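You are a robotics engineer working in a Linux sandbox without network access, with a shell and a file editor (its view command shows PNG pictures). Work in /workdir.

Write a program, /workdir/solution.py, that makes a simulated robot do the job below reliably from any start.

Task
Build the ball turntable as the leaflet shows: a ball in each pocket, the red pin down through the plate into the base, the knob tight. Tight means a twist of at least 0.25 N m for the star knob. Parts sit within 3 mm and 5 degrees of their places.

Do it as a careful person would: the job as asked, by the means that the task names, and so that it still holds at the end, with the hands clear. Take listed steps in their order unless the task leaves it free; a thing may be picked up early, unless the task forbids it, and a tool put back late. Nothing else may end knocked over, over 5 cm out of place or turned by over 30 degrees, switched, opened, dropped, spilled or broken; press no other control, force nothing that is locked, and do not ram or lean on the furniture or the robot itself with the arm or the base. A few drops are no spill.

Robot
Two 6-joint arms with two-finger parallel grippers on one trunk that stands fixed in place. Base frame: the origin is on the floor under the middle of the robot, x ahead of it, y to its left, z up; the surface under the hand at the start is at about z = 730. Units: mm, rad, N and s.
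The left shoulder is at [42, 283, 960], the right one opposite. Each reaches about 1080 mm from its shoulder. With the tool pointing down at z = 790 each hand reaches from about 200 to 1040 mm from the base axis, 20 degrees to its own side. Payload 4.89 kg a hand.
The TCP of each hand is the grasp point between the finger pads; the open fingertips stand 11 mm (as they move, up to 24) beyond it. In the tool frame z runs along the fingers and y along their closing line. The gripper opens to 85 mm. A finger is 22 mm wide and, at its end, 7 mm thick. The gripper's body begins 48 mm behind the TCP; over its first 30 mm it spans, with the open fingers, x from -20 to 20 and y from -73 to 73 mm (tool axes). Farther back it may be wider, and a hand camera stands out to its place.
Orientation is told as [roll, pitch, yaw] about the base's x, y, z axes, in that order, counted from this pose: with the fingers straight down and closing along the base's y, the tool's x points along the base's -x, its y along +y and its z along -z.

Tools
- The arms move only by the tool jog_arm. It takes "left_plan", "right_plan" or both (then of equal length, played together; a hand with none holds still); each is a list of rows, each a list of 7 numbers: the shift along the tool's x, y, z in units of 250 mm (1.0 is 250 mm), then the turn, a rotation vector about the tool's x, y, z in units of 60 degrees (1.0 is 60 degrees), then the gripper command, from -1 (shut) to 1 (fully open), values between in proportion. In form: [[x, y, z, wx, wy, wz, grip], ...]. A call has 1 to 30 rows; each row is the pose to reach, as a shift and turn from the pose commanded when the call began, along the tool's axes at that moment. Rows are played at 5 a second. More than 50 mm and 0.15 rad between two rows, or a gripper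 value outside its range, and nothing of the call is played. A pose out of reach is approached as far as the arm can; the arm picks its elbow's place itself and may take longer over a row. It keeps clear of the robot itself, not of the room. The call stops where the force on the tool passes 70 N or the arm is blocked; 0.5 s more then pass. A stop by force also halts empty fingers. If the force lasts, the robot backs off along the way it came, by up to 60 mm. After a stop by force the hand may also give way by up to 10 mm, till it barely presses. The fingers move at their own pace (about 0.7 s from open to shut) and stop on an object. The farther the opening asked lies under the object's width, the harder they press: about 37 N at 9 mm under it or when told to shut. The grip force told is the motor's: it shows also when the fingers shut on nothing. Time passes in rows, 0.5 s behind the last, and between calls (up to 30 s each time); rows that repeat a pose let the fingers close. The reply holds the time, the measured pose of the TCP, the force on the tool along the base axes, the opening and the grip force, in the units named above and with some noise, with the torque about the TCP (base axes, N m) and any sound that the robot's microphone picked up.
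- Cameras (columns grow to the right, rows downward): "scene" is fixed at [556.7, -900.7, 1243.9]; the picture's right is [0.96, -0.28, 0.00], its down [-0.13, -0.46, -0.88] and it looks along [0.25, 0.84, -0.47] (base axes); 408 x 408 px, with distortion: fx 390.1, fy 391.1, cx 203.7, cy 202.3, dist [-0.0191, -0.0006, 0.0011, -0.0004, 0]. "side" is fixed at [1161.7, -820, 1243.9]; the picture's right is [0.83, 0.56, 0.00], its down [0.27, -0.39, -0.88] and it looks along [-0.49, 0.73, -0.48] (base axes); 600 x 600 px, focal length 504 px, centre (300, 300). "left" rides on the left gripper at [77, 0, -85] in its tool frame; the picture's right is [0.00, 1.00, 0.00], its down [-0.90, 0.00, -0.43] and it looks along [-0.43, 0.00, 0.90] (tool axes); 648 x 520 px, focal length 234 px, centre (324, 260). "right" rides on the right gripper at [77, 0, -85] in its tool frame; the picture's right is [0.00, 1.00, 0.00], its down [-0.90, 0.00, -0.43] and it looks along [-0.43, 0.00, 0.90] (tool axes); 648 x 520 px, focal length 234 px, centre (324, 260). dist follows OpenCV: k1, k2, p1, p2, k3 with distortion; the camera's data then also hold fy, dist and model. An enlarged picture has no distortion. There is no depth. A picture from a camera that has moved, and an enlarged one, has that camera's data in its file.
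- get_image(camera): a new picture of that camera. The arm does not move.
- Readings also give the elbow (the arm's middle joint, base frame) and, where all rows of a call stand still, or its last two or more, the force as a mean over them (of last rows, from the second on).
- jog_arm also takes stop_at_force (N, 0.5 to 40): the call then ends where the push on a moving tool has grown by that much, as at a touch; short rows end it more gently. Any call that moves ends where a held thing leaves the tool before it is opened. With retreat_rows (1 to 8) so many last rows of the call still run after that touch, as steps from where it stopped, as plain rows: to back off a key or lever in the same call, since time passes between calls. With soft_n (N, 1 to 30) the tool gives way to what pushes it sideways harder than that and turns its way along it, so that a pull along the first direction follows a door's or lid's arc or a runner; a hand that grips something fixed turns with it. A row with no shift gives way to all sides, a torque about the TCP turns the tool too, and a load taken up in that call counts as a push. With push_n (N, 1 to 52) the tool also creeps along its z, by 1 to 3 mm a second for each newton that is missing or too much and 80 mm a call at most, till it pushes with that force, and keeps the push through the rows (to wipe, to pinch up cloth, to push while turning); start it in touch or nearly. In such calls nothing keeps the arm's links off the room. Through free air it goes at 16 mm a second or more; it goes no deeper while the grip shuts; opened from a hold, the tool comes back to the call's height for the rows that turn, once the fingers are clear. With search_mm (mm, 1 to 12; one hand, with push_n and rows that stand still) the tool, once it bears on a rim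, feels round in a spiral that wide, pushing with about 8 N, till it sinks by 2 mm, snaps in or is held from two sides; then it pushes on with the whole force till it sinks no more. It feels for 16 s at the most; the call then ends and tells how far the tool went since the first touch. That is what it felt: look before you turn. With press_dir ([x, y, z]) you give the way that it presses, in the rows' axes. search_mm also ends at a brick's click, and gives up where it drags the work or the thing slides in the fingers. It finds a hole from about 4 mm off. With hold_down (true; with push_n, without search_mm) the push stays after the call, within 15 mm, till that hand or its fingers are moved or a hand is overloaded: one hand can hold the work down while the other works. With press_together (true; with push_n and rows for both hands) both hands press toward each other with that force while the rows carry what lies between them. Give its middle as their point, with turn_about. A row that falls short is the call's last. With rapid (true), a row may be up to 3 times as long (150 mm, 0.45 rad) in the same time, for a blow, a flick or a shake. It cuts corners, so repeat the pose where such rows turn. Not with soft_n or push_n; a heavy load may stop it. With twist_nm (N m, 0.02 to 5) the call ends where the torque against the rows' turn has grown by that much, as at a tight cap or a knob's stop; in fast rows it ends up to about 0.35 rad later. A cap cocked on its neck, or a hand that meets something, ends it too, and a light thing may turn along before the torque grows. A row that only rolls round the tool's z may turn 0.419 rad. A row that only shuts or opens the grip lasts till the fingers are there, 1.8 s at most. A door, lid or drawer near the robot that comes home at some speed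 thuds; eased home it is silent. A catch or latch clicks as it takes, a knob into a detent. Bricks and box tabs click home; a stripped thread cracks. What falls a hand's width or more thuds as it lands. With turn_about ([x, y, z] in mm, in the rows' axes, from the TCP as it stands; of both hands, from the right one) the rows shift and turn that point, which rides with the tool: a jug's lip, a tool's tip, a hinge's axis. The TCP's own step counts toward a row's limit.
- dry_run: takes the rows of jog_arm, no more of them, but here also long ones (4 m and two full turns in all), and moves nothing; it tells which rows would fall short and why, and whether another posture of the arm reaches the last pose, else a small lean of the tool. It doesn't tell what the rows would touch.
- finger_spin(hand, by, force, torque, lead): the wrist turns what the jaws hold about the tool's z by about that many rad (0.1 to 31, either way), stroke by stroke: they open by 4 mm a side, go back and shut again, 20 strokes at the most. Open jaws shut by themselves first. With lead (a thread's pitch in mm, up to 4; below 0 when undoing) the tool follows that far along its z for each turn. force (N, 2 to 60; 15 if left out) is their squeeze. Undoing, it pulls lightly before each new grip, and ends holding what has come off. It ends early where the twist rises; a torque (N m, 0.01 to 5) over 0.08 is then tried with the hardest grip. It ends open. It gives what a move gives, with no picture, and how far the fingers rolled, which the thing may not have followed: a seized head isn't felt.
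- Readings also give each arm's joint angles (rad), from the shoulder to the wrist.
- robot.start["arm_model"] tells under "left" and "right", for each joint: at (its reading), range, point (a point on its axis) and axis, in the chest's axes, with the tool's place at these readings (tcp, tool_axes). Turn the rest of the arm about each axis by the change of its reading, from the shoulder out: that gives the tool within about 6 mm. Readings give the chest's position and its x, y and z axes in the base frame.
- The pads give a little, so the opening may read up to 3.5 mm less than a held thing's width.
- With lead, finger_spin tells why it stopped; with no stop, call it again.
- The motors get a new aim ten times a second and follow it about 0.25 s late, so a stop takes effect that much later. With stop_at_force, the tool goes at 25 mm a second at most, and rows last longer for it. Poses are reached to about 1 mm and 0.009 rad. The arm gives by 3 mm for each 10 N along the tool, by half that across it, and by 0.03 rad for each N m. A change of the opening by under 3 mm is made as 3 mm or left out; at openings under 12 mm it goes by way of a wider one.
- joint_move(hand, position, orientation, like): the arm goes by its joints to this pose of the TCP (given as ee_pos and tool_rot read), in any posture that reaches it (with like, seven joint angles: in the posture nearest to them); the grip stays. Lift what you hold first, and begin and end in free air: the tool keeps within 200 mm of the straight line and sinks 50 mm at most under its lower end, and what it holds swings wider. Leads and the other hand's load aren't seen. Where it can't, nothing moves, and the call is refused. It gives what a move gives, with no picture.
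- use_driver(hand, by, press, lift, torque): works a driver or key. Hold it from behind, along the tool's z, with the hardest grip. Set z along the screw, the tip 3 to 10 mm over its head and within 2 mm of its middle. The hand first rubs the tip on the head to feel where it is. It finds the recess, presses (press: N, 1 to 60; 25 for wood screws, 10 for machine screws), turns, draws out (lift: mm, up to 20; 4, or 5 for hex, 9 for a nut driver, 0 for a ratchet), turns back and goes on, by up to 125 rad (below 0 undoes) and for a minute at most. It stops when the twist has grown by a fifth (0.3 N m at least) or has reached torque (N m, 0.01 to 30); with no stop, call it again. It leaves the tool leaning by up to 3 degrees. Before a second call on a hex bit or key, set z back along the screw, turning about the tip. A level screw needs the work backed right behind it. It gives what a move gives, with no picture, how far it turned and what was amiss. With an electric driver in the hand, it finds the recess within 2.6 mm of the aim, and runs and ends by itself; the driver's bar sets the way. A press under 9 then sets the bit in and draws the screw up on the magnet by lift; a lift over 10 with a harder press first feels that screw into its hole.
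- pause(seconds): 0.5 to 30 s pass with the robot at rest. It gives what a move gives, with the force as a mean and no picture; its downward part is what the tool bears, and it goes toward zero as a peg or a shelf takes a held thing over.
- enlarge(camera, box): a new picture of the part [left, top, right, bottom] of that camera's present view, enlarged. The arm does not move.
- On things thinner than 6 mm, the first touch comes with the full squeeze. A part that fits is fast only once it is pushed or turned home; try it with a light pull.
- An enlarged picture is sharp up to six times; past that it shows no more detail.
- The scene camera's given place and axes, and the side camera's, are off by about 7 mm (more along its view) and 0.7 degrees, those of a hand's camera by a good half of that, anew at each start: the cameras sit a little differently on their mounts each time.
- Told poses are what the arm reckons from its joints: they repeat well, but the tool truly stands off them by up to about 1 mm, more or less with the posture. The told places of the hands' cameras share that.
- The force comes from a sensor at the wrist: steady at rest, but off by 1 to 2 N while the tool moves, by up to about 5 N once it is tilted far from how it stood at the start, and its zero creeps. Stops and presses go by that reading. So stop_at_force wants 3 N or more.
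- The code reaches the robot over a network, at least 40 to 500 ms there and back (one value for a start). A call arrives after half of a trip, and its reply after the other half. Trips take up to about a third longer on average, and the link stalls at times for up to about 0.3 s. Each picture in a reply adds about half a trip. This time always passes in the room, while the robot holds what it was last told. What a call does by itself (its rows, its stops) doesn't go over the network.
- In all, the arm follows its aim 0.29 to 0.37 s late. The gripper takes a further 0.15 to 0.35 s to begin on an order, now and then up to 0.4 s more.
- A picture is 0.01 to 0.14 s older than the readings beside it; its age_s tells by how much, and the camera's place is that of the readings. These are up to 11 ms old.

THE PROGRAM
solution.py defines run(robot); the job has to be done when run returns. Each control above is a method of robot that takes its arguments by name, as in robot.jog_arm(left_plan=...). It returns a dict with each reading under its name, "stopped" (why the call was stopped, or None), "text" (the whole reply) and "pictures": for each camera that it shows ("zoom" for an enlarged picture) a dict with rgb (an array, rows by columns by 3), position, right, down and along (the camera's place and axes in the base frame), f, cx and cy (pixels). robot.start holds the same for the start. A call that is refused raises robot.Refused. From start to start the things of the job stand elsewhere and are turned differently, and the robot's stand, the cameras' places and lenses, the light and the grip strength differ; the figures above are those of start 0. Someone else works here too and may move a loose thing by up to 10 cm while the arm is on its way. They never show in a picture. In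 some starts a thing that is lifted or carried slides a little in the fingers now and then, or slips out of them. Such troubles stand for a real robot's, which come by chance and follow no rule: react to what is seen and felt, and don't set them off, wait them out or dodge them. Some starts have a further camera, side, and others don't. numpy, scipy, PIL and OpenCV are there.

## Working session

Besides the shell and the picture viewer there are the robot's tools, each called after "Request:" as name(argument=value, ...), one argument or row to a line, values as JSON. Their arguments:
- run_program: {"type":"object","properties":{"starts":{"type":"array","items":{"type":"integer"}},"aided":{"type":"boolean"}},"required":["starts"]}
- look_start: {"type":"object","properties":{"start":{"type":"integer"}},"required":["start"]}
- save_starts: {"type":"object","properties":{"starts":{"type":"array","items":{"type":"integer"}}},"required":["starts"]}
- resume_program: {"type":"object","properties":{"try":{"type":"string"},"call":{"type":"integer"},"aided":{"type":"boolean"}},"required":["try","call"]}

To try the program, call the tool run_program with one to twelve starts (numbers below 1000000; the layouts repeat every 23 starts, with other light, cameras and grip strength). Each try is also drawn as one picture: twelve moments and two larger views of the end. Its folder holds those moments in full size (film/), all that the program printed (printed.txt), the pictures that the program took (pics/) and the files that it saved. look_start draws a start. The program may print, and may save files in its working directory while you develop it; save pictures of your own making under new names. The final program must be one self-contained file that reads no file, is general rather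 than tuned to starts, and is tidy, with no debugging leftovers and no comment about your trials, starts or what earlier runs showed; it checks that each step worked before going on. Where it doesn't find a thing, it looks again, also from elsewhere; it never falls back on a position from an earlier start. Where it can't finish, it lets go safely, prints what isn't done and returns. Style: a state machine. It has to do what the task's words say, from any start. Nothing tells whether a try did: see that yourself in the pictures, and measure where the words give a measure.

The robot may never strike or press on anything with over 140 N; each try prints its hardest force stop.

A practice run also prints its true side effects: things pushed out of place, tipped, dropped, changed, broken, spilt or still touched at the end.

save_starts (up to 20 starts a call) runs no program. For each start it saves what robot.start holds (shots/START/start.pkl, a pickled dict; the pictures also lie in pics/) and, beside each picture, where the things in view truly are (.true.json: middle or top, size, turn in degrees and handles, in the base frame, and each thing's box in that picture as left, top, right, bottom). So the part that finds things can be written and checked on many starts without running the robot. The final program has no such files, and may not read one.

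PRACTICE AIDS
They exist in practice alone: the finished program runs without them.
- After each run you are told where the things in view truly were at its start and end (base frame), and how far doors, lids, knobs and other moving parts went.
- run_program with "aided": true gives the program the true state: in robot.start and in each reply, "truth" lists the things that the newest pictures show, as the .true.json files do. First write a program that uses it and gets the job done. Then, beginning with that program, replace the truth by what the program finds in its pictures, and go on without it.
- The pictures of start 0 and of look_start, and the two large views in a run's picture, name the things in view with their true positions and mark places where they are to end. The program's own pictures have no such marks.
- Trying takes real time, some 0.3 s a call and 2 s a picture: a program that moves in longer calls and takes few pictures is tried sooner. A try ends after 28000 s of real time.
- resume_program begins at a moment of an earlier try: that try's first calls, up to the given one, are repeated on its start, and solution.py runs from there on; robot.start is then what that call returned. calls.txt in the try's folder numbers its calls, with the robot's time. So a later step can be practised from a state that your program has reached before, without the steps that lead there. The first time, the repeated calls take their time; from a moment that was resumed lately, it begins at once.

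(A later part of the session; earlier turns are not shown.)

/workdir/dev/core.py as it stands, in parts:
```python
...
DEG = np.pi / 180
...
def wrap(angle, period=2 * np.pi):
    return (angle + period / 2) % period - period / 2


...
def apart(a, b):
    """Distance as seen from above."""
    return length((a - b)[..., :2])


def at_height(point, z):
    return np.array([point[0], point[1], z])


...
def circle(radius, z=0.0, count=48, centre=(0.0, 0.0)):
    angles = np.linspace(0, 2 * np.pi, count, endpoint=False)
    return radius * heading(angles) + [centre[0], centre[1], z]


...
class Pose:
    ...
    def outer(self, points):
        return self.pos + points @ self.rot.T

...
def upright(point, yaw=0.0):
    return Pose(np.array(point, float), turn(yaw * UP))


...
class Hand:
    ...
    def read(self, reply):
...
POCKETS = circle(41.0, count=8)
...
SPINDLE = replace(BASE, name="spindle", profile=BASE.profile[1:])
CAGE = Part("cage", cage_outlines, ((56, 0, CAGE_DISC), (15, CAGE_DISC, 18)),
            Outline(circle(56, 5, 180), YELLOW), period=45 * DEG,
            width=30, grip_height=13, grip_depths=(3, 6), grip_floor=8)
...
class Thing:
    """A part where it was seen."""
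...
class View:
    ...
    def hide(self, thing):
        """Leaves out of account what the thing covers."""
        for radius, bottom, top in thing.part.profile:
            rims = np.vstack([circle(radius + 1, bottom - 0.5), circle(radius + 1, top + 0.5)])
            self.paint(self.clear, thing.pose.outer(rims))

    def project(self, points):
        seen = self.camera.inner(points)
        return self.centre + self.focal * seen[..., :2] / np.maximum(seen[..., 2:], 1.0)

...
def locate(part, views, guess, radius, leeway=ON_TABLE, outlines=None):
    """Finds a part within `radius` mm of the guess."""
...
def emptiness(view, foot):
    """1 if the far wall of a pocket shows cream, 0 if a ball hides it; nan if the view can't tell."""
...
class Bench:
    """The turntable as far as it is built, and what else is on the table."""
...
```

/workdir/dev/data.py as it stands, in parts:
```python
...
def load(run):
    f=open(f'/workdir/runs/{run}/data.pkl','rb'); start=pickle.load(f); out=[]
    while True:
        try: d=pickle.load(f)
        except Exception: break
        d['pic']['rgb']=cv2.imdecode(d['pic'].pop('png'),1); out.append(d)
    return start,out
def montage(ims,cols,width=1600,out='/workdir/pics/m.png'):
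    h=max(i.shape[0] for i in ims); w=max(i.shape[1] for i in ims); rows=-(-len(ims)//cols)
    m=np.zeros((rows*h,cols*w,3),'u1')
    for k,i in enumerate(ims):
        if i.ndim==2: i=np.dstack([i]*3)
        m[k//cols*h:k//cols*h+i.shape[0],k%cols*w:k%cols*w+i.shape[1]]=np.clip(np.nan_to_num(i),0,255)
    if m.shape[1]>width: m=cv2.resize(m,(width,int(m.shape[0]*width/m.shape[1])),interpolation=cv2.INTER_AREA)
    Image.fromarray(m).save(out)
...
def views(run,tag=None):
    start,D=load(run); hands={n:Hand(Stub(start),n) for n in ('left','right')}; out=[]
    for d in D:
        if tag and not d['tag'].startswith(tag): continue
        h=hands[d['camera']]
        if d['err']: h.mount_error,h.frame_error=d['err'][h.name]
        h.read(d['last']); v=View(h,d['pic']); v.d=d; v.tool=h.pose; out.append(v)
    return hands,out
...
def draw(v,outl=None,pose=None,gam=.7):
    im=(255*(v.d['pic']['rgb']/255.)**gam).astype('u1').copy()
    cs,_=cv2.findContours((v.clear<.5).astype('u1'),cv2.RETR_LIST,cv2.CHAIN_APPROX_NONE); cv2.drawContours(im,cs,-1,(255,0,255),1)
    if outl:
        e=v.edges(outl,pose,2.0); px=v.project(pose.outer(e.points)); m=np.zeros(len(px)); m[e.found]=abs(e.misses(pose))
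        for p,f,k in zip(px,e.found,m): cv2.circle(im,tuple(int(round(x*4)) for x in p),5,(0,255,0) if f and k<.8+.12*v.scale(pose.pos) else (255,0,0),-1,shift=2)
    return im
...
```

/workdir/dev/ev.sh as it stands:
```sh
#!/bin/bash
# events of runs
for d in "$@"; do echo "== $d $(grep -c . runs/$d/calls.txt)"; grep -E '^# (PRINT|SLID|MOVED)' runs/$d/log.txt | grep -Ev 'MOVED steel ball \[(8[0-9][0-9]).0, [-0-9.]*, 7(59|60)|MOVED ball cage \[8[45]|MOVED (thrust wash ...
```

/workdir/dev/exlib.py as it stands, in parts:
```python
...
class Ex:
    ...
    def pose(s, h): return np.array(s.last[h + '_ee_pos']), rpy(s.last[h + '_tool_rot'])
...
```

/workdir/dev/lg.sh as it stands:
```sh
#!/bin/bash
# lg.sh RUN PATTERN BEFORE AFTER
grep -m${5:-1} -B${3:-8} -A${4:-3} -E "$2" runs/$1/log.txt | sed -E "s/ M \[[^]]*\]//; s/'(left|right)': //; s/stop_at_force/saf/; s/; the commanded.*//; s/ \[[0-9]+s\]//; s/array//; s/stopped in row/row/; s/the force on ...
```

Request:
run_program(
  starts=[115,116,117,118,119,120,121,122],
  aided=true,
)

```text
start 115: the program ran to its end; ended at 1107 s after 469 calls; force stops 0; side effects: none; picture: runs/017_start115/film.png
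truly, at the start (base frame, mm): ball cage middle [707.0, 87.0, 739.0], turned 8.0 degrees; steel ball middle [599.0, -295.0, 740.0], turned -1.0 degrees; steel ball middle [706.0, -27.0, 740.0], turned 142.0 degrees; steel ball middle [781.0, -413.0, 740.0], turned -150.0 degrees; steel ball middle [632.0, -116.0, 740.0], turned 65.0 degrees; steel ball middle [660.0, -158.0, 740.0], turned -80.0 degrees; steel ball middle [763.0, -458.0, 740.0], turned 72.0 degrees; steel ball middle [929.0, -398.0, 740.0], turned -89.0 degrees; steel ball middle [845.0, -378.0, 740.0], turned -158.0 degrees; turntable plate middle [879.0, 107.0, 742.0], turned 79.0 degrees; thrust washer middle [978.0, -214.0, 748.0], turned 19.0 degrees; index pin middle [947.0, -331.0, 759.0], turned 84.0 degrees; star knob middle [997.0, -59.0, 743.0], turned -117.0 degrees; ball holder middle [770.0, -268.0, 735.0], turned -90.0 degrees; turntable base middle [850.0, -92.0, 768.0], turned -90.0 degrees
truly, at the end (base frame, mm): ball cage middle [850.0, -93.0, 759.0], turned -83.0 degrees; steel ball middle [809.0, -97.0, 759.0], turned -39.0 degrees; steel ball middle [855.0, -134.0, 759.0], turned 59.0 degrees; steel ball middle [824.0, -125.0, 759.0], turned 130.0 degrees; steel ball middle [846.0, -52.0, 759.0], turned -24.0 degrees; steel ball middle [891.0, -89.0, 759.0], turned -132.0 degrees; steel ball middle [876.0, -62.0, 759.0], turned 99.0 degrees; steel ball middle [819.0, -68.0, 759.0], turned 140.0 degrees; steel ball middle [882.0, -119.0, 759.0], turned -80.0 degrees; turntable plate middle [850.0, -93.0, 781.0], turned -91.0 degrees; thrust washer middle [978.0, -214.0, 748.0], turned 19.0 degrees; index pin middle [865.0, -175.0, 738.0], turned 121.0 degrees; star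 knob middle [997.0, -59.0, 743.0], turned -117.0 degrees; ball holder middle [770.0, -269.0, 735.0], turned -91.0 degrees

start 116: the program ran to its end; ended at 1094 s after 513 calls; force stops 0; side effects: turn knob is still touched; picture: runs/017_start116/film.png
truly, at the start (base frame, mm): ball cage middle [661.0, 116.0, 739.0], turned 24.0 degrees; steel ball middle [744.0, -374.0, 740.0], turned 76.0 degrees; steel ball middle [622.0, -262.0, 740.0], turned -10.0 degrees; steel ball middle [734.0, -70.0, 740.0], turned -67.0 degrees; steel ball middle [918.0, -404.0, 740.0], turned -156.0 degrees; steel ball middle [991.0, -89.0, 740.0], turned 154.0 degrees; steel ball middle [696.0, -372.0, 740.0], turned 85.0 degrees; steel ball middle [837.0, -389.0, 740.0], turned 37.0 degrees; steel ball middle [855.0, -434.0, 740.0], turned -118.0 degrees; turntable plate middle [903.0, 109.0, 742.0], turned -12.0 degrees; thrust washer middle [958.0, -209.0, 748.0], turned -2.0 degrees; index pin middle [742.0, -423.0, 759.0], turned 15.0 degrees; star knob middle [666.0, -24.0, 743.0], turned -80.0 degrees; ball holder middle [771.0, -261.0, 735.0], turned -93.0 degrees; turntable base middle [850.0, -92.0, 768.0], turned -90.0 degrees; pin block middle [957.0, -239.0, 745.0], turned -92.0 degrees
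truly, at the end (base frame, mm): ball cage middle [850.0, -92.0, 759.0], turned -37.0 degrees; steel ball middle [810.0, -98.0, 759.0], turned -49.0 degrees; steel ball middle [876.0, -60.0, 759.0], turned 104.0 degrees; steel ball middle [883.0, -117.0, 759.0], turned 19.0 degrees; steel ball middle [845.0, -51.0, 759.0], turned 95.0 degrees; steel ball middle [818.0, -67.0, 759.0], turned 156.0 degrees; steel ball middle [826.0, -124.0, 759.0], turned 15.0 degrees; steel ball middle [856.0, -132.0, 759.0], turned -115.0 degrees; steel ball middle [891.0, -87.0, 759.0], turned 150.0 degrees; turntable plate middle [850.0, -92.0, 781.0], turned -90.0 degrees; thrust washer middle [850.0, -92.0, 795.0], turned -45.0 degrees; index pin middle [785.0, -92.0, 770.0], turned -46.0 degrees; star knob middle [632.0, 48.0, 839.0], turned 131.0 degrees; turntable base middle [850.0, -92.0, 768.0], turned -90.0 degrees; ball holder middle [771.0, -261.0, 735.0], turned -93.0 degrees

start 117: the program ran to its end; ended at 1311 s after 515 calls; force stops 0; side effects: turn ball2 on the floor; picture: runs/017_start117/film.png
truly, at the start (base frame, mm): ball cage middle [682.0, 279.0, 739.0], turned 71.0 degrees; steel ball middle [995.0, -235.0, 740.0], turned 37.0 degrees; steel ball middle [704.0, 61.0, 740.0], turned 174.0 degrees; steel ball middle [636.0, 126.0, 740.0], turned -114.0 degrees; steel ball middle [741.0, 20.0, 740.0], turned -127.0 degrees; steel ball middle [1012.0, -36.0, 740.0], turned 123.0 degrees; steel ball middle [793.0, -277.0, 740.0], turned -41.0 degrees; steel ball middle [1002.0, 4.0, 740.0], turned 113.0 degrees; steel ball middle [1009.0, -161.0, 740.0], turned -33.0 degrees; turntable plate middle [919.0, 241.0, 742.0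], turned -102.0 degrees; thrust washer middle [920.0, -102.0, 748.0], turned -5.0 degrees; index pin middle [703.0, -210.0, 759.0], turned 39.0 degrees; star knob middle [669.0, -11.0, 743.0], turned -59.0 degrees; ball holder middle [770.0, -117.0, 735.0], turned -90.0 degrees; turntable base middle [850.0, 58.0, 768.0], turned -90.0 degrees; pin block middle [918.0, -132.0, 745.0], turned -95.0 degrees
truly, at the end (base frame, mm): ball cage middle [851.0, 57.0, 759.0], turned 51.0 degrees; steel ball middle [846.0, 98.0, 760.0], turned 81.0 degrees; steel ball middle [461.0, 170.0, 10.0], turned -73.0 degrees; steel ball middle [819.0, 83.0, 760.0], turned -114.0 degrees; steel ball middle [876.0, 90.0, 760.0], turned -99.0 degrees; steel ball middle [855.0, 17.0, 760.0], turned 76.0 degrees; steel ball middle [809.0, 53.0, 760.0], turned 10.0 degrees; steel ball middle [824.0, 25.0, 760.0], turned 118.0 degrees; steel ball middle [882.0, 31.0, 760.0], turned -50.0 degrees; turntable plate middle [919.0, 241.0, 742.0], turned -102.0 degrees; thrust washer middle [920.0, -102.0, 748.0], turned -5.0 degrees; index pin middle [703.0, -210.0, 759.0], turned 39.0 degrees; star knob middle [669.0, -11.0, 743.0], turned -59.0 degrees

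start 118: the program ran to its end; ended at 1513 s after 633 calls; force stops 0; side effects: none; picture: runs/017_start118/film.png
truly, at the start (base frame, mm): ball cage middle [651.0, 128.0, 739.0], turned -169.0 degrees; steel ball middle [672.0, -113.0, 740.0], turned 62.0 degrees; steel ball middle [758.0, -324.0, 740.0], turned -127.0 degrees; steel ball middle [648.0, -26.0, 740.0], turned 53.0 degrees; steel ball middle [624.0, -108.0, 740.0], turned -46.0 degrees; steel ball middle [936.0, -336.0, 740.0], turned -55.0 degrees; steel ball middle [972.0, -20.0, 740.0], turned -45.0 degrees; steel ball middle [638.0, -202.0, 740.0], turned 23.0 degrees; steel ball middle [853.0, -399.0, 740.0], turned -17.0 degrees; turntable plate middle [853.0, 141.0, 742.0], turned -175.0 degrees; thrust washer middle [907.0, -191.0, 748.0], turned 5.0 degrees; index pin middle [969.0, -124.0, 759.0], turned 62.0 degrees; star knob middle [716.0, -51.0, 743.0], turned 126.0 degrees; ball holder middle [770.0, -218.0, 735.0], turned -90.0 degrees; pin block middle [910.0, -221.0, 745.0], turned -85.0 degrees
truly, at the end (base frame, mm): ball cage middle [849.0, -43.0, 759.0], turned -142.0 degrees; steel ball middle [824.0, -11.0, 759.0], turned 113.0 degrees; steel ball middle [882.0, -18.0, 759.0], turned 134.0 degrees; steel ball middle [818.0, -68.0, 759.0], turned -16.0 degrees; steel ball middle [890.0, -48.0, 759.0], turned 10.0 degrees; steel ball middle [844.0, -83.0, 759.0], turned -165.0 degrees; steel ball middle [808.0, -38.0, 759.0], turned -16.0 degrees; steel ball middle [874.0, -76.0, 759.0], turned 153.0 degrees; steel ball middle [854.0, -2.0, 759.0], turned 105.0 degrees; turntable plate middle [850.0, -42.0, 781.0], turned -89.0 degrees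; thrust washer middle [850.0, -42.0, 795.0], turned -26.0 degrees; index pin middle [785.0, -43.0, 769.0], turned 64.0 degrees; star knob middle [850.0, -43.0, 810.0], turned 10.0 degrees; ball holder middle [770.0, -218.0, 735.0], turned -90.0 degrees

start 119: the program ran to its end; ended at 2072 s after 910 calls; force stops 0; side effects: none; picture: runs/017_start119/film.png
truly, at the start (base frame, mm): ball cage middle [663.0, 51.0, 739.0], turned 65.0 degrees; steel ball middle [657.0, -91.0, 740.0], turned 60.0 degrees; steel ball middle [829.0, -378.0, 740.0], turned -4.0 degrees; steel ball middle [976.0, -169.0, 740.0], turned 20.0 degrees; steel ball middle [974.0, -309.0, 740.0], turned 174.0 degrees; steel ball middle [745.0, -125.0, 740.0], turned -92.0 degrees; steel ball middle [706.0, -385.0, 740.0], turned -143.0 degrees; steel ball middle [665.0, -131.0, 740.0], turned -9.0 degrees; steel ball middle [1014.0, -370.0, 740.0], turned 114.0 degrees; turntable plate middle [863.0, 106.0, 742.0], turned 110.0 degrees; thrust washer middle [922.0, -268.0, 748.0], turned -9.0 degrees; index pin middle [988.0, -59.0, 759.0], turned 143.0 degrees; star knob middle [899.0, -410.0, 743.0], turned 139.0 degrees; ball holder middle [770.0, -268.0, 735.0], turned -90.0 degrees; turntable base middle [850.0, -92.0, 768.0], turned -90.0 degrees; pin block middle [918.0, -297.0, 745.0], turned -99.0 degrees
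truly, at the end (base frame, mm): ball cage middle [850.0, -92.0, 759.0], turned 118.0 degrees; steel ball middle [862.0, -53.0, 759.0], turned -151.0 degrees; steel ball middle [814.0, -112.0, 759.0], turned 168.0 degrees; steel ball middle [890.0, -104.0, 759.0], turned 137.0 degrees; steel ball middle [870.0, -128.0, 759.0], turned -107.0 degrees; steel ball middle [839.0, -132.0, 759.0], turned -2.0 degrees; steel ball middle [831.0, -56.0, 759.0], turned -31.0 degrees; steel ball middle [811.0, -81.0, 759.0], turned 95.0 degrees; steel ball middle [887.0, -73.0, 759.0], turned 143.0 degrees; turntable plate middle [851.0, -92.0, 781.0], turned -91.0 degrees; thrust washer middle [851.0, -93.0, 795.0], turned -95.0 degrees; index pin middle [785.0, -92.0, 770.0], turned -156.0 degrees; star knob middle [686.0, -79.0, 752.0], turned -20.0 degrees; ball holder middle [770.0, -268.0, 735.0], turned -90.0 degrees

start 120: the program ran to its end; ended at 1276 s after 453 calls; force stops 0; side effects: none; picture: runs/017_start120/film.png
truly, at the start (base frame, mm): ball cage middle [663.0, 19.0, 739.0], turned 112.0 degrees; steel ball middle [828.0, -419.0, 740.0], turned -171.0 degrees; steel ball middle [689.0, -413.0, 740.0], turned 33.0 degrees; steel ball middle [684.0, -102.0, 740.0], turned 123.0 degrees; steel ball middle [682.0, -152.0, 740.0], turned -154.0 degrees; steel ball middle [701.0, -352.0, 740.0], turned 55.0 degrees; steel ball middle [797.0, -367.0, 740.0], turned -150.0 degrees; steel ball middle [995.0, -342.0, 740.0], turned -76.0 degrees; steel ball middle [630.0, -358.0, 740.0], turned -130.0 degrees; turntable plate middle [895.0, 98.0, 742.0], turned -65.0 degrees; thrust washer middle [918.0, -223.0, 748.0], turned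 8.0 degrees; index pin middle [964.0, -143.0, 759.0], turned 166.0 degrees; star knob middle [596.0, -249.0, 743.0], turned 53.0 degrees; ball holder middle [770.0, -268.0, 735.0], turned -90.0 degrees
truly, at the end (base frame, mm): ball cage middle [851.0, -92.0, 759.0], turned 90.0 degrees; steel ball middle [880.0, -63.0, 759.0], turned -139.0 degrees; steel ball middle [881.0, -121.0, 759.0], turned 28.0 degrees; steel ball middle [892.0, -93.0, 759.0], turned 111.0 degrees; steel ball middle [810.0, -93.0, 759.0], turned -157.0 degrees; steel ball middle [850.0, -134.0, 759.0], turned 100.0 degrees; steel ball middle [822.0, -63.0, 759.0], turned 149.0 degrees; steel ball middle [851.0, -52.0, 759.0], turned -21.0 degrees; steel ball middle [823.0, -122.0, 759.0], turned -157.0 degrees; turntable plate middle [851.0, -92.0, 781.0], turned -89.0 degrees; thrust washer middle [851.0, -92.0, 795.0], turned -40.0 degrees; index pin middle [785.0, -93.0, 769.0], turned 170.0 degrees; star knob middle [850.0, -92.0, 810.0], turned 29.0 degrees; ball holder middle [770.0, -268.0, 735.0], turned -90.0 degrees

start 121: the program ran to its end; ended at 1240 s after 526 calls; force stops 0; side effects: none; picture: runs/017_start121/film.png
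truly, at the start (base frame, mm): ball cage middle [714.0, 151.0, 739.0], turned -177.0 degrees; steel ball middle [980.0, -154.0, 740.0], turned -20.0 degrees; steel ball middle [732.0, 42.0, 740.0], turned 119.0 degrees; steel ball middle [629.0, -199.0, 740.0], turned 30.0 degrees; steel ball middle [976.0, -35.0, 740.0], turned -176.0 degrees; steel ball middle [904.0, -351.0, 740.0], turned -151.0 degrees; steel ball middle [928.0, -149.0, 740.0], turned -107.0 degrees; steel ball middle [1002.0, -361.0, 740.0], turned 155.0 degrees; steel ball middle [1041.0, -253.0, 740.0], turned -149.0 degrees; turntable plate middle [900.0, 167.0, 742.0], turned 19.0 degrees; thrust washer middle [910.0, -220.0, 748.0], turned 8.0 degrees; index pin middle [778.0, -325.0, 759.0], turned 103.0 degrees; star knob middle [644.0, 24.0, 743.0], turned -16.0 degrees; ball holder middle [770.0, -218.0, 735.0], turned -90.0 degrees; pin block middle [914.0, -249.0, 745.0], turned -82.0 degrees
truly, at the end (base frame, mm): ball cage middle [851.0, -43.0, 759.0], turned 134.0 degrees; steel ball middle [880.0, -15.0, 759.0], turned 63.0 degrees; steel ball middle [822.0, -72.0, 759.0], turned 126.0 degrees; steel ball middle [892.0, -44.0, 759.0], turned 6.0 degrees; steel ball middle [823.0, -13.0, 759.0], turned 144.0 degrees; steel ball middle [852.0, -2.0, 759.0], turned 92.0 degrees; steel ball middle [851.0, -83.0, 759.0], turned -12.0 degrees; steel ball middle [879.0, -72.0, 759.0], turned 130.0 degrees; steel ball middle [810.0, -41.0, 759.0], turned -142.0 degrees; turntable plate middle [850.0, -43.0, 781.0], turned -90.0 degrees; thrust washer middle [850.0, -43.0, 795.0], turned -35.0 degrees; index pin middle [785.0, -43.0, 769.0], turned 117.0 degrees; star knob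 middle [850.0, -42.0, 810.0], turned -140.0 degrees; ball holder middle [770.0, -218.0, 735.0], turned -90.0 degrees

start 122: the program ran to its end; ended at 1892 s after 859 calls; force stops 0; side effects: turn knob on the floor; picture: runs/017_start122/film.png
truly, at the start (base frame, mm): ball cage middle [680.0, 213.0, 739.0], turned 83.0 degrees; steel ball middle [986.0, 93.0, 740.0], turned 121.0 degrees; steel ball middle [915.0, -86.0, 740.0], turned 31.0 degrees; steel ball middle [628.0, 7.0, 740.0], turned -137.0 degrees; steel ball middle [644.0, -47.0, 740.0], turned 65.0 degrees; steel ball middle [987.0, -161.0, 740.0], turned -46.0 degrees; steel ball middle [911.0, -134.0, 740.0], turned 3.0 degrees; steel ball middle [835.0, -209.0, 740.0], turned -43.0 degrees; steel ball middle [979.0, -225.0, 740.0], turned 173.0 degrees; turntable plate middle [905.0, 255.0, 742.0], turned -74.0 degrees; thrust washer middle [964.0, -18.0, 748.0], turned 0.0 degrees; index pin middle [709.0, -2.0, 759.0], turned -41.0 degrees; star knob middle [689.0, 94.0, 743.0], turned -68.0 degrees; ball holder middle [770.0, -117.0, 735.0], turned -90.0 degrees; turntable base middle [850.0, 58.0, 768.0], turned -90.0 degrees
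truly, at the end (base frame, mm): ball cage middle [851.0, 57.0, 759.0], turned 75.0 degrees; steel ball middle [886.0, 78.0, 759.0], turned 117.0 degrees; steel ball middle [839.0, 17.0, 759.0], turned -48.0 degrees; steel ball middle [830.0, 93.0, 759.0], turned -125.0 degrees; steel ball middle [815.0, 37.0, 759.0], turned 76.0 degrees; steel ball middle [811.0, 67.0, 759.0], turned 3.0 degrees; steel ball middle [871.0, 21.0, 759.0], turned -32.0 degrees; steel ball middle [861.0, 98.0, 759.0], turned -15.0 degrees; steel ball middle [952.0, -149.0, 740.0], turned -134.0 degrees; turntable plate middle [850.0, 57.0, 781.0], turned -90.0 degrees; thrust washer middle [850.0, 57.0, 795.0], turned -47.0 degrees; index pin middle [785.0, 58.0, 770.0], turned -39.0 degrees; star knob middle [253.0, 108.0, 13.0], turned -158.0 degrees
```

```bash
cd /workdir && N=30 dev/ev.sh 017_start115 017_start116 017_start117 017_start118
```

```text
== 017_start115 469
      1 PRINT todo {'knob': 0, 'washer': 0, 'ball': 4, 'pin': 0}
      1 PRINT INJECT ball 4 14 [ 844.  -379.3  747.5]
      1 SLID ball [ 0.5  0.3 17.6] -> [34.4  9.5 88.1] [810.0, -88.0, 760.0] tilt 1
      1 MOVED steel ball [832.0, -525.0, 740.0] -170.0 18 last 
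      1 PRINT fit_ball: the fingers don't hold the ball
      1 MOVED steel ball [814.0, -521.0, 740.0] -62.0 96 last 
      1 PRINT INJECT pin 7 15 [ 946.8 -331.   766.9]
      1 SLID pin [-0.1 -0.1 35. ] -> [-60.  -97.3 143. ] [865.0, -175.0, 738.0] tilt 84
      1 PRINT fit_pin: the fingers don't hold the pin
      6 PRINT take: no way to take the pin
      1 PRINT Not done: fit the pin, fit the washer, fit the knob, tighten, straighten pin
== 017_start116 513
      1 PRINT todo {'cage': 0, 'pin': 0, 'ball': 1, 'knob': 0, 'washer': 0}
      1 PRINT INJECT cage 6 12 [660.3 116.1 746.1]
      1 SLID cage [ 0.2  0.1 23.1] -> [ 64.2  65.3 110.8] [743.0, 70.0, 739.0] tilt 0
      1 SLID cage [ 64.2  65.3 110.8] -> [ 63.7 182.5 111.8] [743.0, 70.0, 739.0] tilt 0
      1 PRINT fit_disc: the fingers don't hold the cage
      1 PRINT INJECT ball 3 11 [990.7 -88.4 747.9]
      1 SLID ball [ 3.6  0.3 20.1] -> [-73.7 -28.1  89.8] [891.0, -96.0, 760.0] tilt 4
      1 PRINT fit_ball: the fingers don't hold the ball
      1 PRINT INJECT pin 9 17 [ 742.1 -422.6  767. ]
      1 SLID pin [-0.3 -0.4 35.2] -> [ 37.3 -85.2 141.8] [771.0, -184.0, 738.0] tilt 84
      1 PRINT fit_pin: the fingers don't hold the pin
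      1 PRINT INJECT washer 2 11 [ 957.2 -209.2  755.5]
      1 SLID washer [ 0.4  0.3 17.4] -> [ -76.2 -135.5  109.6] [957.0, -209.0, 748.0] tilt 0
      1 PRINT fit_washer: the fingers don't hold the washer
      1 PRINT INJECT knob 1 19 [665.3 -23.6 750.6]
      1 SLID knob [ 1.  -0.2 18.9] -> [-245.9   76.2  107.3] [632.0, 48.0, 743.0] tilt 180
      1 PRINT start_knob: the fingers don't hold the knob
      1 PRINT set_down: no way to put the knob down
      2 PRINT start_knob: no way to put the knob down
      3 PRINT set_down: no way to put the knob down
      1 PRINT Not done: fit the knob, tighten, straighten pin
      1 PRINT The hands stay where they are: no way to put the knob down
== 017_start117 515
      1 PRINT todo {'cage': 0, 'ball': 1, 'pin': 0, 'knob': 0}
      1 PRINT INJECT cage 7 13 [682.3 279.7 747.2]
      1 SLID cage [ 0.3 -0.7 22.9] -> [125.   25.3 111.5] [770.0, 230.0, 739.0] tilt 0
      1 SLID cage [125.   25.3 111.5] -> [126.  143.6 109.6] [770.0, 230.0, 739.0] tilt 0
      1 PRINT fit_disc: the fingers don't hold the cage
      1 SLID ball [-0.   0.1 18.2] -> [ 0.1 -0.3 15.6] [818.0, 83.0, 834.0] tilt 1
      1 PRINT INJECT ball 6 11 [704.   60.3 747. ]
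      1 SLID ball [ 0.1 -0.3 18. ] -> [56.9 -0.7 90.2] [819.0, 83.0, 760.0] tilt 0
      1 MOVED steel ball [508.0, 160.0, 136.0] 165.0 43 last 
      1 PRINT fit_ball: the fingers don't hold the ball
      1 MOVED steel ball [461.0, 170.0, 10.0] -73.0 90 last 
      7 PRINT take: no way to take the ball
      1 PRINT Not done: fit the ball, count balls, fit the plate, line up holes, fit the pin, fit the washer, fit the knob, tighten, straighten pin
== 017_start118 633
      1 PRINT todo {'knob': 0, 'washer': 0, 'ball': 3}
      1 PRINT INJECT ball 7 13 [ 670.7 -113.7  748.1]
      1 SLID ball [-1.4  0.3 17.6] -> [27.1 12.8 90. ] [824.0, -10.0, 760.0] tilt 35
      1 MOVED steel ball [748.0, -51.0, 740.0] 71.0 124 last 
      1 PRINT fit_ball: the fingers don't hold the ball
      1 PRINT take: the ball is not where it was
      1 PRINT INJECT washer 3 11 [ 906.7 -192.2  755.8]
      1 SLID washer [ 2.5 -0.5 16.9] -> [  -8.1 -158.1  101.9] [908.0, -191.0, 748.0] tilt 0
      1 PRINT fit_washer: the fingers don't hold the washer
      1 PRINT INJECT knob 2 20 [715.4 -51.8 750.9]
      1 SLID knob [-0.3 -0.4 19. ] -> [-170.    37.1  107.3] [703.0, 51.0, 743.0] tilt 180
      1 PRINT start_knob: the fingers don't hold the knob
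      1 SLID knob [-0.6  1.1 14.7] -> [ 0.6  0.3 16. ] [680.0, -28.0, 840.0] tilt 91
      1 PRINT take: the knob is not where it was
      1 PRINT The turntable is built.
```

```bash
cd /workdir && N=40 dev/ev.sh 017_start119 017_start120 017_start121 017_start122
```

```text
== 017_start119 910
      1 MOVED ball cage [673.0, 137.0, 739.0] 65.0 0 last [663.  51. 739.]
      1 MOVED ball cage [674.0, 150.0, 739.0] 66.0 0 last [673. 137. 739.]
      1 PRINT take: the cage is not where it was
      1 PRINT todo {'knob': 0, 'pin': 0, 'washer': 0, 'ball': 0}
      1 PRINT fit_disc: the fingers don't hold the cage
      1 SLID cage [ 1.6 -0.2 22.7] -> [ 0.5 -0.3 29.2] [825.0, 23.0, 821.0] tilt 0
      1 PRINT INJECT ball 6 13 [657.1 -90.6 747.4]
      1 SLID ball [ 1.1 -0.2 18.1] -> [-67.  -85.9 110.6] [976.0, -169.0, 740.0] tilt 0
      1 MOVED steel ball [764.0, -97.0, 740.0] 123.0 163 last 
      1 PRINT fit_ball: the fingers don't hold the ball
      1 SLID ball [ 0.9  0.2 17.3] -> [ 1.2 -0.1 15.1] [810.0, -85.0, 835.0] tilt 0
      1 PRINT INJECT pin 6 12 [987.8 -58.7 766.3]
      1 SLID pin [ 8.3  0.  34.2] -> [-81.    6.  131.4] [902.0, -79.0, 786.0] tilt 90
      1 PRINT fit_pin: the fingers don't hold the pin
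      1 MOVED index pin [683.0, -99.0, 738.0] 109.0 84 last [ 682. -102.  739.]
      1 PRINT INJECT washer 5 12 [ 922.6 -267.4  756.1]
      1 SLID washer [ 0.7 -0.1 17.1] -> [ -22.8 -147.4  114.2] [911.0, -227.0, 735.0] tilt 11
      1 PRINT fit_washer: the fingers don't hold the washer
      1 MOVED thrust washer [913.0, -226.0, 732.0] -34.0 0 last [ 911. -227.  735.]
      1 MOVED pin block [917.0, -300.0, 745.0] -98.0 0 last [ 918. -297.  745.]
      1 PRINT take: the fingers don't hold the washer
      1 PRINT INJECT knob 4 20 [ 899.6 -410.   751.3]
      1 SLID knob [ 1.6  0.  19.7] -> [329.2 196.7 110.2] [912.0, -470.0, 743.0] tilt 180
      1 PRINT start_knob: the fingers don't hold the knob
      1 SLID knob [-3.1 -0.2  9.7] -> [-1.6  0.3 10.7] [689.0, -91.0, 763.0] tilt 177
      1 MOVED star knob [690.0, -91.0, 743.0] -1.0 180 last [690. -91. 748.]
      1 SLID knob [ 0.6 -0.7 14.1] -> [-0.9  0.2 13.1] [686.0, -80.0, 841.0] tilt 90
      2 PRINT take: the knob is not where it was
      1 PRINT take: no knob in sight
      1 PRINT Not done: fit the knob, tighten, straighten pin
== 017_start120 453
      1 PRINT todo {'cage': 0, 'plate': 0, 'knob': 0, 'ball': 6}
      1 PRINT INJECT cage 6 11 [663.8  18.6 747.1]
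      1 SLID cage [ 0.2  0.7 22.7] -> [ 37.4   9.4 110.5] [783.0, 21.0, 739.0] tilt 0
      1 SLID cage [ 37.4   9.4 110.5] -> [ 37.7 127.5 110.3] [783.0, 21.0, 739.0] tilt 0
      1 PRINT fit_disc: the fingers don't hold the cage
      1 PRINT INJECT ball 1 17 [ 689.7 -413.1  747.8]
      1 SLID ball [-0.6  1.1 17. ] -> [ 33.3 -27.8  84.2] [853.0, -133.0, 760.0] tilt 1
      1 PRINT fit_ball: the fingers don't hold the ball
      1 PRINT INJECT plate 0 8 [896.   96.9 749.2]
      1 SLID plate [ 1.9 -0.1 22.6] -> [71.9 49.6 97.8] [895.0, 98.0, 742.0] tilt 0
      1 SLID plate [71.9 49.6 97.8] -> [ 72.  186.5  98.5] [895.0, 98.0, 742.0] tilt 0
      1 PRINT fit_disc: the fingers don't hold the plate
      1 PRINT INJECT knob 14 20 [ 597.  -249.4  751.4]
      1 SLID knob [ 1.4  0.6 19.2] -> [-14.5  96.4 107.9] [767.0, -144.0, 743.0] tilt 0
      1 PRINT start_knob: the fingers don't hold the knob
      1 PRINT The turntable is built.
== 017_start121 526
      1 MOVED ball cage [660.0, 116.0, 739.0] -177.0 0 last [714. 151. 739.]
      1 PRINT take: the cage is not where it was
      1 PRINT todo {'washer': 0, 'plate': 0, 'ball': 2, 'cage': 0, 'pin': 0}
      1 PRINT INJECT cage 5 11 [660.9 114.8 747.1]
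      1 SLID cage [-0.4  0.1 22.2] -> [ 73.9  30.1 100.3] [742.0, 81.0, 749.0] tilt 10
      1 MOVED steel ball [745.0, 28.0, 740.0] -10.0 114 last 
      1 SLID cage [ 73.9  30.1 100.3] -> [ 73.1 148.4 100.1] [742.0, 81.0, 749.0] tilt 10
      1 PRINT fit_disc: the fingers don't hold the cage
      1 MOVED steel ball [753.0, 9.0, 740.0] -28.0 125 last 
      1 PRINT INJECT ball 4 12 [ 979.8 -155.4  746.8]
      1 SLID ball [ 1.   0.5 19.7] -> [-28.7 -11.1  89.9] [879.0, -72.0, 760.0] tilt 0
      1 MOVED steel ball [952.0, -139.0, 740.0] 56.0 89 last 
      1 PRINT fit_ball: the fingers don't hold the ball
      1 SLID ball [ 0.2  0.7 20.6] -> [ 0.5 -0.6 19.2] [821.0, -72.0, 831.0] tilt 14
      1 PRINT INJECT plate 3 8 [901.1 167.1 750.4]
      1 SLID plate [ 2.5 -0.4 21.2] -> [ 41.   77.2 105.7] [899.0, 168.0, 742.0] tilt 0
      1 SLID plate [ 41.   77.2 105.7] -> [ 41.1 213.9 105.9] [899.0, 168.0, 742.0] tilt 0
      1 PRINT fit_disc: the fingers don't hold the plate
      1 PRINT INJECT pin 1 15 [ 779.  -325.4  767. ]
      1 SLID pin [ 1.1  0.3 35.5] -> [  88.2 -268.   121.8] [777.0, -325.0, 759.0] tilt 0
      1 PRINT fit_pin: the fingers don't hold the pin
      1 SLID pin [ 1.2  0.4 35.4] -> [ 0.8 -0.3 37.3] [786.0, -43.0, 843.0] tilt 0
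      1 PRINT INJECT washer 1 15 [ 911.2 -220.3  754.7]
      1 SLID washer [ 1.2  0.6 17.4] -> [  -1.1 -184.4  102.7] [910.0, -219.0, 748.0] tilt 0
      1 PRINT fit_washer: the fingers don't hold the washer
      1 PRINT The turntable is built.
== 017_start122 859
      1 PRINT todo {'knob': 0, 'plate': 0, 'ball': 7, 'cage': 0}
      1 PRINT INJECT cage 3 12 [679.  211.8 747.4]
      1 SLID cage [ 0.8  0.2 22.9] -> [205.7 -14.2 112.2] [679.0, 212.0, 739.0] tilt 0
      1 SLID cage [205.7 -14.2 112.2] -> [206.9 103.1 112.9] [679.0, 212.0, 739.0] tilt 0
      1 PRINT fit_disc: the fingers don't hold the cage
      1 PRINT INJECT ball 5 15 [ 979.5 -226.4  747.6]
      1 SLID ball [ 0.6  0.4 18.9] -> [ 35.8 -23.   83.8] [871.0, 21.0, 760.0] tilt 4
      1 MOVED steel ball [952.0, -149.0, 740.0] -134.0 114 last 
      1 PRINT fit_ball: the fingers don't hold the ball
      1 PRINT count_balls: not every pocket shows a ball
      1 PRINT INJECT plate 3 8 [905.9 254.1 749.2]
      1 SLID plate [ 0.9 -0.1 21. ] -> [ 10.3  67.9 107.7] [905.0, 255.0, 742.0] tilt 0
      1 SLID plate [ 10.3  67.9 107.7] -> [ 10.7 204.5 108.5] [905.0, 255.0, 742.0] tilt 0
      1 PRINT fit_disc: the fingers don't hold the plate
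      1 PRINT INJECT knob 9 20 [689.3  93.7 751.3]
      1 SLID knob [ 1.4 -0.3 18.3] -> [-214.9  457.1  823.1] [358.0, 187.0, 29.0] tilt 46
      1 SLID knob [-214.9  457.1  823.1] -> [-153.7  577.1  839. ] [253.0, 108.0, 13.0] tilt 180
      1 PRINT start_knob: the fingers don't hold the knob
      1 PRINT take: no way to take the knob
      5 PRINT take: no knob in sight
      1 PRINT Not done: fit the knob, tighten, straighten pin
```

```bash
cd /workdir && W=190 dev/lg.sh 017_start122 'INJECT ball' 6 75 | grep -v '^[0-9]* [0-9.]*  {' ; cat dev/data.py
```

```text
209 enlarge pick_up<take
# seen pick_up ball [ 979.2 -226.1  730. ] moved [ 0.  -0.1  0. ] sup 0.9 tilt 0.0 truth- (([-0.2,  1.1,  0.5]), 0, 173.0)
# STATE fit_ball 212
# PRINT INJECT ball 5 15 [ 979.5 -226.4  747.6]
# SLID ball [ 0.6  0.4 18.9] -> [ 35.8 -23.   83.8] [871.0, 21.0, 760.0] tilt 4
# MOVED steel ball [952.0, -149.0, 740.0] -134.0 114 last 
# PRINT fit_ball: the fingers don't hold the ball
# STATE recover 213
214 543.7 pause {'seconds': 1.0} [887.5, 45.0, 849.1] [0.028, -0.173, 0.195] F [0.9, 0.0, -0.2] w 0.0 33.4 
# STATE survey 216
220 enlarge survey
222 enlarge survey
224 enlarge survey
226 enlarge survey
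230 enlarge survey
232 enlarge survey
234 enlarge survey
236 enlarge survey
# seen see_turntable base [851.   56.8 730. ] moved [ 1.  -1.2  0. ] sup 0.73 tilt 0.0 truth- None
239 enlarge pocket_views<survey
241 enlarge pocket_views<survey
# seen see_cage cage [850.8  56.8 750. ] moved [-0.3  0.2  0. ] sup 0.59 tilt 0.0 truth- (([-0.8,  1.2,  0. ]), 0, 75.0)
# STATE search 241
# loose [('plate', [905, 253, 730], 0.68, np.float64(0.0)), ('pin', [710, -2, 730], 0.85, np.float64(0.0)), ('washer', [964, -18, 746], 0.56, np.float64(0.0)), ('knob', [689, 93, 730], 0.73,
# STATE count_balls 241
243 enlarge pocket_views<count_balls
245 enlarge pocket_views<count_balls
# seen see_turntable base [850.8  56.8 730. ] moved [-0.2  0.   0. ] sup 0.88 tilt 0.0 truth- (([-0.8,  1.2,  0. ]), 0, -90.0)
# seen see_cage cage [850.8  56.8 750. ] moved [0.2 0.  0. ] sup 0.56 tilt 0.0 truth- (([-0.8,  1.2,  0. ]), 0, 75.0)
# PRINT count_balls: not every pocket shows a ball
# STATE recover 245
246 602.5 pause {'seconds': 1.0} [816.1, 65.2, 856.5] [-0.229, -0.214, 0.55] F [0.1, 0.0, -0.2] w 85.1 0.1 
# STATE survey 246
249 enlarge survey
251 enlarge survey
253 enlarge survey
255 enlarge survey
259 enlarge survey
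261 enlarge survey
263 enlarge survey
265 enlarge survey
# seen see_turntable base [851.1  56.6 730. ] moved [1.1 0.6 0. ] sup 0.77 tilt 0.0 truth- None
268 enlarge pocket_views<survey
270 enlarge pocket_views<survey
# seen see_cage cage [850.9  57.  750. ] moved [-0.2  0.3  0. ] sup 0.57 tilt 0.0 truth- (([-0.9,  1. ,  0. ]), 0, 75.0)
import pickle, numpy as np, cv2, glob
from PIL import Image
np.set_printoptions(suppress=True,precision=2,linewidth=200)
def load(run):
    f=open(f'/workdir/runs/{run}/data.pkl','rb'); start=pickle.load(f); out=[]
    while True:
        try: d=pickle.load(f)
        except Exception: break
        d['pic']['rgb']=cv2.imdecode(d['pic'].pop('png'),1); out.append(d)
    return start,out
def montage(ims,cols,width=1600,out='/workdir/pics/m.png'):
    h=max(i.shape[0] for i in ims); w=max(i.shape[1] for i in ims); rows=-(-len(ims)//cols)
    m=np.zeros((rows*h,cols*w,3),'u1')
    for k,i in enumerate(ims):
        if i.ndim==2: i=np.dstack([i]*3)
        m[k//cols*h:k//cols*h+i.shape[0],k%cols*w:k%cols*w+i.shape[1]]=np.clip(np.nan_to_num(i),0,255)
    if m.shape[1]>width: m=cv2.resize(m,(width,int(m.shape[0]*width/m.shape[1])),interpolation=cv2.INTER_AREA)
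    Image.fromarray(m).save(out)
import core
from core import *
class Stub:
    def __init__(s,start): s.start=dict(start,pictures={n:dict(rgb=np.zeros((520,648,3),'u1'),f=start.get('focals',{}).get(n,234.)) for n in ('left','right')})
def views(run,tag=None):
    start,D=load(run); hands={n:Hand(Stub(start),n) for n in ('left','right')}; out=[]
    for d in D:
        if tag and not d['tag'].startswith(tag): continue
        h=hands[d['camera']]
        if d['err']: h.mount_error,h.frame_error=d['err'][h.name]
        h.read(d['last']); v=View(h,d['pic']); v.d=d; v.tool=h.pose; out.append(v)
    return hands,out
def truths(vs):
    T={}
    for v in vs:
        for t in v.d['truth'] or []: T[(t['name'],tuple(t['centre']))]=t
    return list(T.values())
NAMES=dict(base='turntable base',cage='ball cage',plate='turntable plate',ball='steel ball',pin='index pin',washer='thrust washer',knob='star knob')
def draw(v,outl=None,pose=None,gam=.7):
    im=(255*(v.d['pic']['rgb']/255.)**gam).astype('u1').copy()
    cs,_=cv2.findContours((v.clear<.5).astype('u1'),cv2.RETR_LIST,cv2.CHAIN_APPROX_NONE); cv2.drawContours(im,cs,-1,(255,0,255),1)
    if outl:
        e=v.edges(outl,pose,2.0); px=v.project(pose.outer(e.points)); m=np.zeros(len(px)); m[e.found]=abs(e.misses(pose))
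        for p,f,k in zip(px,e.found,m): cv2.circle(im,tuple(int(round(x*4)) for x in p),5,(0,255,0) if f and k<.8+.12*v.scale(pose.pos) else (255,0,0),-1,shift=2)
    return im
def calibrated(run):
    hands,V=views(run); T=truths(V); B=[t for t in T if t['name']=='turntable base'][0]['centre']; first=None
    for n,h in hands.items():
        vs=[v for v in V if v.hand is h and v.d['tag']=='calib']
        m,b=calibrate(h,vs,upright([B[0]+3,B[1]-3,730]))
        if first is None: first=at_height(b.pos,730)
        h.set_errors(m,h.frame_error+b.pos-first)
        for v in V:
            if v.hand is h: v.correct(h.mount_error,h.frame_error)
    return hands,V,T,first

def say(*a): print(*a)
def surveys(run):
    """Lists of calibrated survey views."""
    if run.startswith('006'):
        hands,V,T,b=calibrated(run); return [[v for v in V if v.d['tag']=='survey']]
    hands,V=views(run); err=V[-1].d['err']; S=[v for v in V if v.d['tag'].split('<')[0] in('survey','scan')]
    for v in S: v.correct(*err[v.hand.name])
    return [S[i:i+8] for i in range(0,len(S)-7,8)]
```

```bash
cd /workdir/dev && cat > t_y.py <<'EOF'
from data import *
hands,V=views('017_start122','pocket_views')
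ims=[]
for v in V[:6]:
    T=v.d['truth']; c=[t for t in T if t['name']=='ball cage'][0]
    balls=np.array([t['centre'] for t in T if t['name']=='steel ball'])
    cage=locate(CAGE,[v],upright([850.8,56.8,750],75*DEG),3.0)
    v.hide(Thing(SPINDLE,upright([850.8,56.8,730])))
    im=draw(v); row=[]
    for p in cage.pose.outer(POCKETS):
        full=apart(balls,p).min()<4; e=emptiness(v,p); row.append((int(full),round(float(e),2)))
        if not full: cv2.circle(im,tuple(v.project(p).astype(int)),3,(255,0,0),-1)
    print(v.d['n'],row); ims.append(im)
montage(ims[:4],2,1300)
EOF
python3 t_y.py
```

```text
239 [(1, -0.31), (1, -0.3), (1, -0.22), (1, -0.13), (1, -0.13), (1, nan), (0, 0.57), (1, -0.17)]
241 [(1, -0.12), (1, -0.01), (1, 0.02), (1, -0.26), (1, -0.27), (1, -0.12), (0, 0.44), (1, nan)]
243 [(1, -0.3), (1, -0.31), (1, -0.26), (1, -0.1), (1, -0.07), (1, nan), (0, 0.67), (1, -0.18)]
245 [(1, -0.12), (1, 0.02), (1, 0.04), (1, -0.25), (1, -0.23), (1, -0.16), (0, 0.33), (1, nan)]
268 [(1, -0.24), (1, -0.32), (1, -0.26), (1, -0.12), (1, -0.13), (1, nan), (0, 0.38), (1, -0.09)]
270 [(1, -0.12), (1, -0.01), (1, 0.03), (1, -0.25), (1, -0.3), (1, -0.15), (0, 0.43), (1, nan)]
```

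View /workdir/pics/m.png

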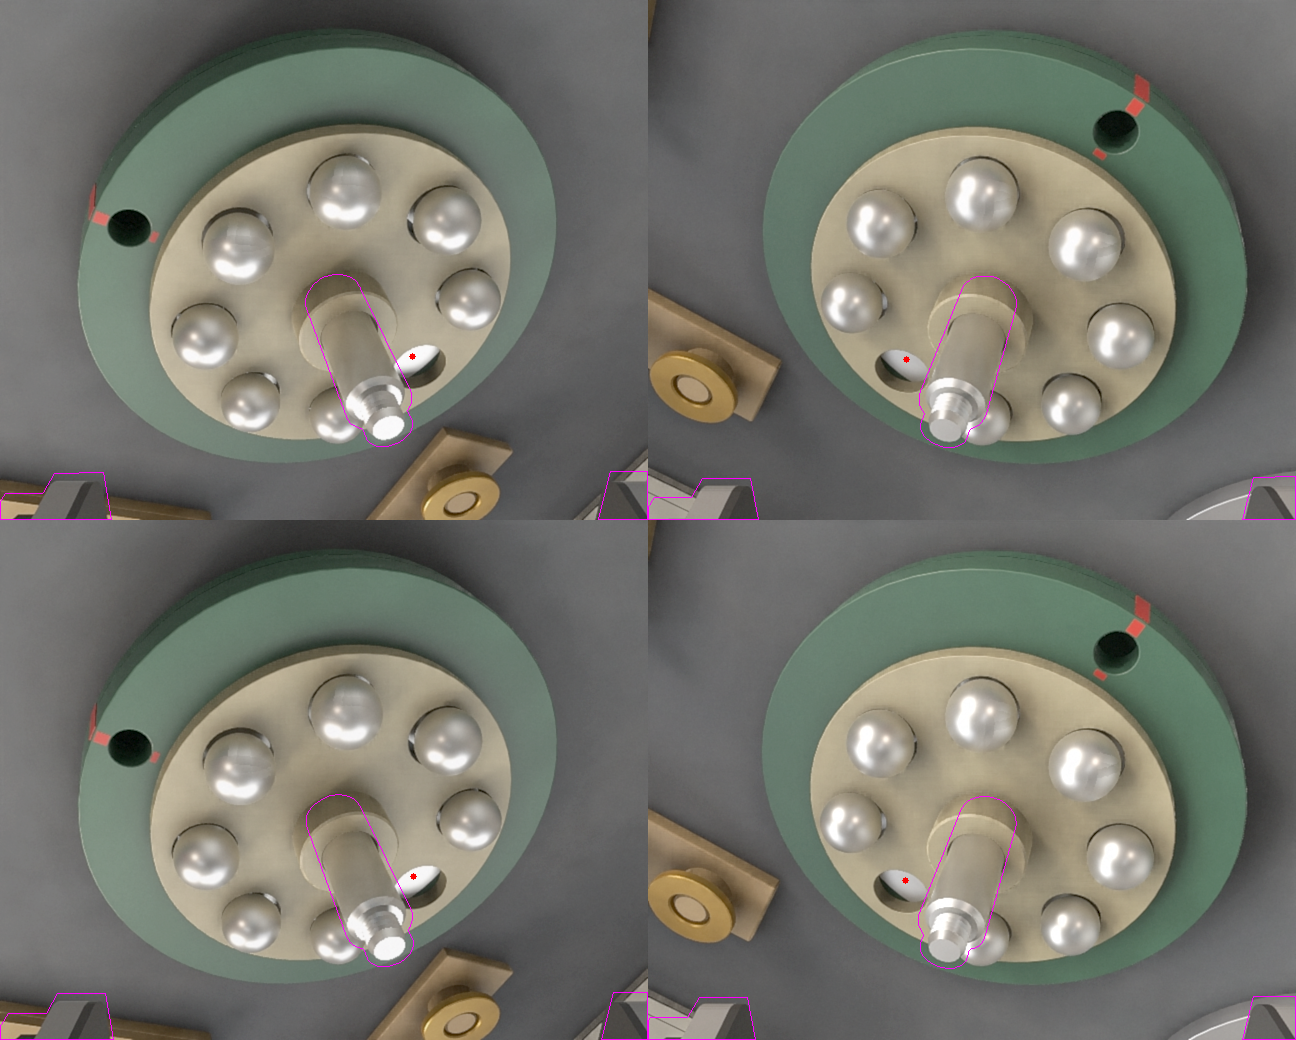

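```bash
cd /workdir/dev && grep -c . ../runs/01[367]*/log.txt | head -40 | tr '\n' ' '; cat > t_y1.py <<'EOF'
# patches of pockets, rectified into the sight frame, with labels
from data import *
import sys,os
out=[]
for run in sorted(os.path.basename(p) for p in glob.glob('/workdir/runs/01[367]_*'))[int(sys.argv[1])::2]:
    try: hands,V=views(run)
    except Exception as e: print(run,e); continue
    for v in V:
        tag=v.d['tag'].split('<')[0]
        if tag not in('pocket_views','fit_ball') or v.d['load']: continue
        T=v.d['truth']; c=[t for t in T if t['name']=='ball cage']
        if not c or c[0]['centre'][2]<755: continue
        c=c[0]; balls=np.array([t['centre'] for t in T if t['name']=='steel ball']+[[0,0,0]])
        b=Bench(); pose=upright([*c['centre'][:2],750],c['yaw']*DEG)
        b.filled={i for i,p in enumerate(pose.outer(POCKETS)) if apart(balls,p).min()<5}
        cage=locate(CAGE,[v],pose,3.0,outlines=b.cage_outlines)
        if abs(wrap(cage.pose.yaw-pose.yaw))>5*DEG: print('odd',run,v.d['n']); continue
        v.hide(Thing(SPINDLE,upright(at_height(cage.pose.pos,730))))
        out.append(dict(run=run,n=v.d['n'],tag=tag,cam=v.camera,focal=v.focal,centre=v.centre,rgb=v.rgb.astype('f2'),clear=v.clear>.5,pose=cage.pose,filled=b.filled,sup=cage.support))
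pickle.dump(out,open(f'/tmp/pock{sys.argv[1]}.pkl','wb')); print(len(out))
EOF
(python3 t_y1.py 0 & python3 t_y1.py 1; wait)
```

```text
../runs/013_start46/log.txt:485 ../runs/013_start47/log.txt:411 ../runs/013_start48/log.txt:414 ../runs/013_start49/log.txt:543 ../runs/013_start50/log.txt:507 ../runs/013_start51/log.txt:443 ../runs/013_start52/log.txt:515 ../runs/013_start53/log.txt:442 ../runs/013_start54/log.txt:507 ../runs/013_start55/log.txt:544 ../runs/013_start56/log.txt:426 ../runs/013_start57/log.txt:430 ../runs/016_start100/log.txt:418 ../runs/016_start101/log.txt:456 ../runs/016_start102/log.txt:474 ../runs/016_start103/log.txt:458 ../runs/016_start92/log.txt:543 ../runs/016_start93/log.txt:514 ../runs/016_start94/log.txt:439 ../runs/016_start95/log.txt:421 ../runs/016_start96/log.txt:427 ../runs/016_start97/log.txt:474 ../runs/016_start98/log.txt:454 ../runs/016_start99/log.txt:420 ../runs/017_start115/log.txt:630 ../runs/017_start116/log.txt:722 ../runs/017_start117/log.txt:657 ../runs/017_start118/log.txt:833 ../runs/017_start119/log.txt:1166 ../runs/017_start120/log.txt:632 ../runs/017_start121/log.txt:725 ../runs/017_start122/log.txt:1061 181bash:  6880 Killed                     python3 t_y1.py 1
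```

```bash
cd /workdir/dev && free -m | head -2; sed -i "s/rgb=v.rgb.astype('f2')/rgb=v.rgb.round().astype('u1')/; s/try: hands,V=views(run)/try: V=None; V=views(run,'pocket_views')[1]+views(run,'fit_ball')[1]/" t_y1.py && python3 - <<'EOF'
s=open('data.py').read()
s=s.replace("def load(run):","def load(run,tag=None):").replace("        d['pic']['rgb']=cv2.imdecode","        if tag and not d['tag'].startswith(tag): continue\n        d['pic']['rgb']=cv2.imdecode").replace("start,D=load(run); hands","start,D=load(run,tag); hands")
open('data.py','w').write(s)
EOF
python3 t_y1.py 0; python3 t_y1.py 1
```

```text
               total        used        free      shared  buff/cache   available
Mem:            3984         325        3693          13         179        3659
181
181
```

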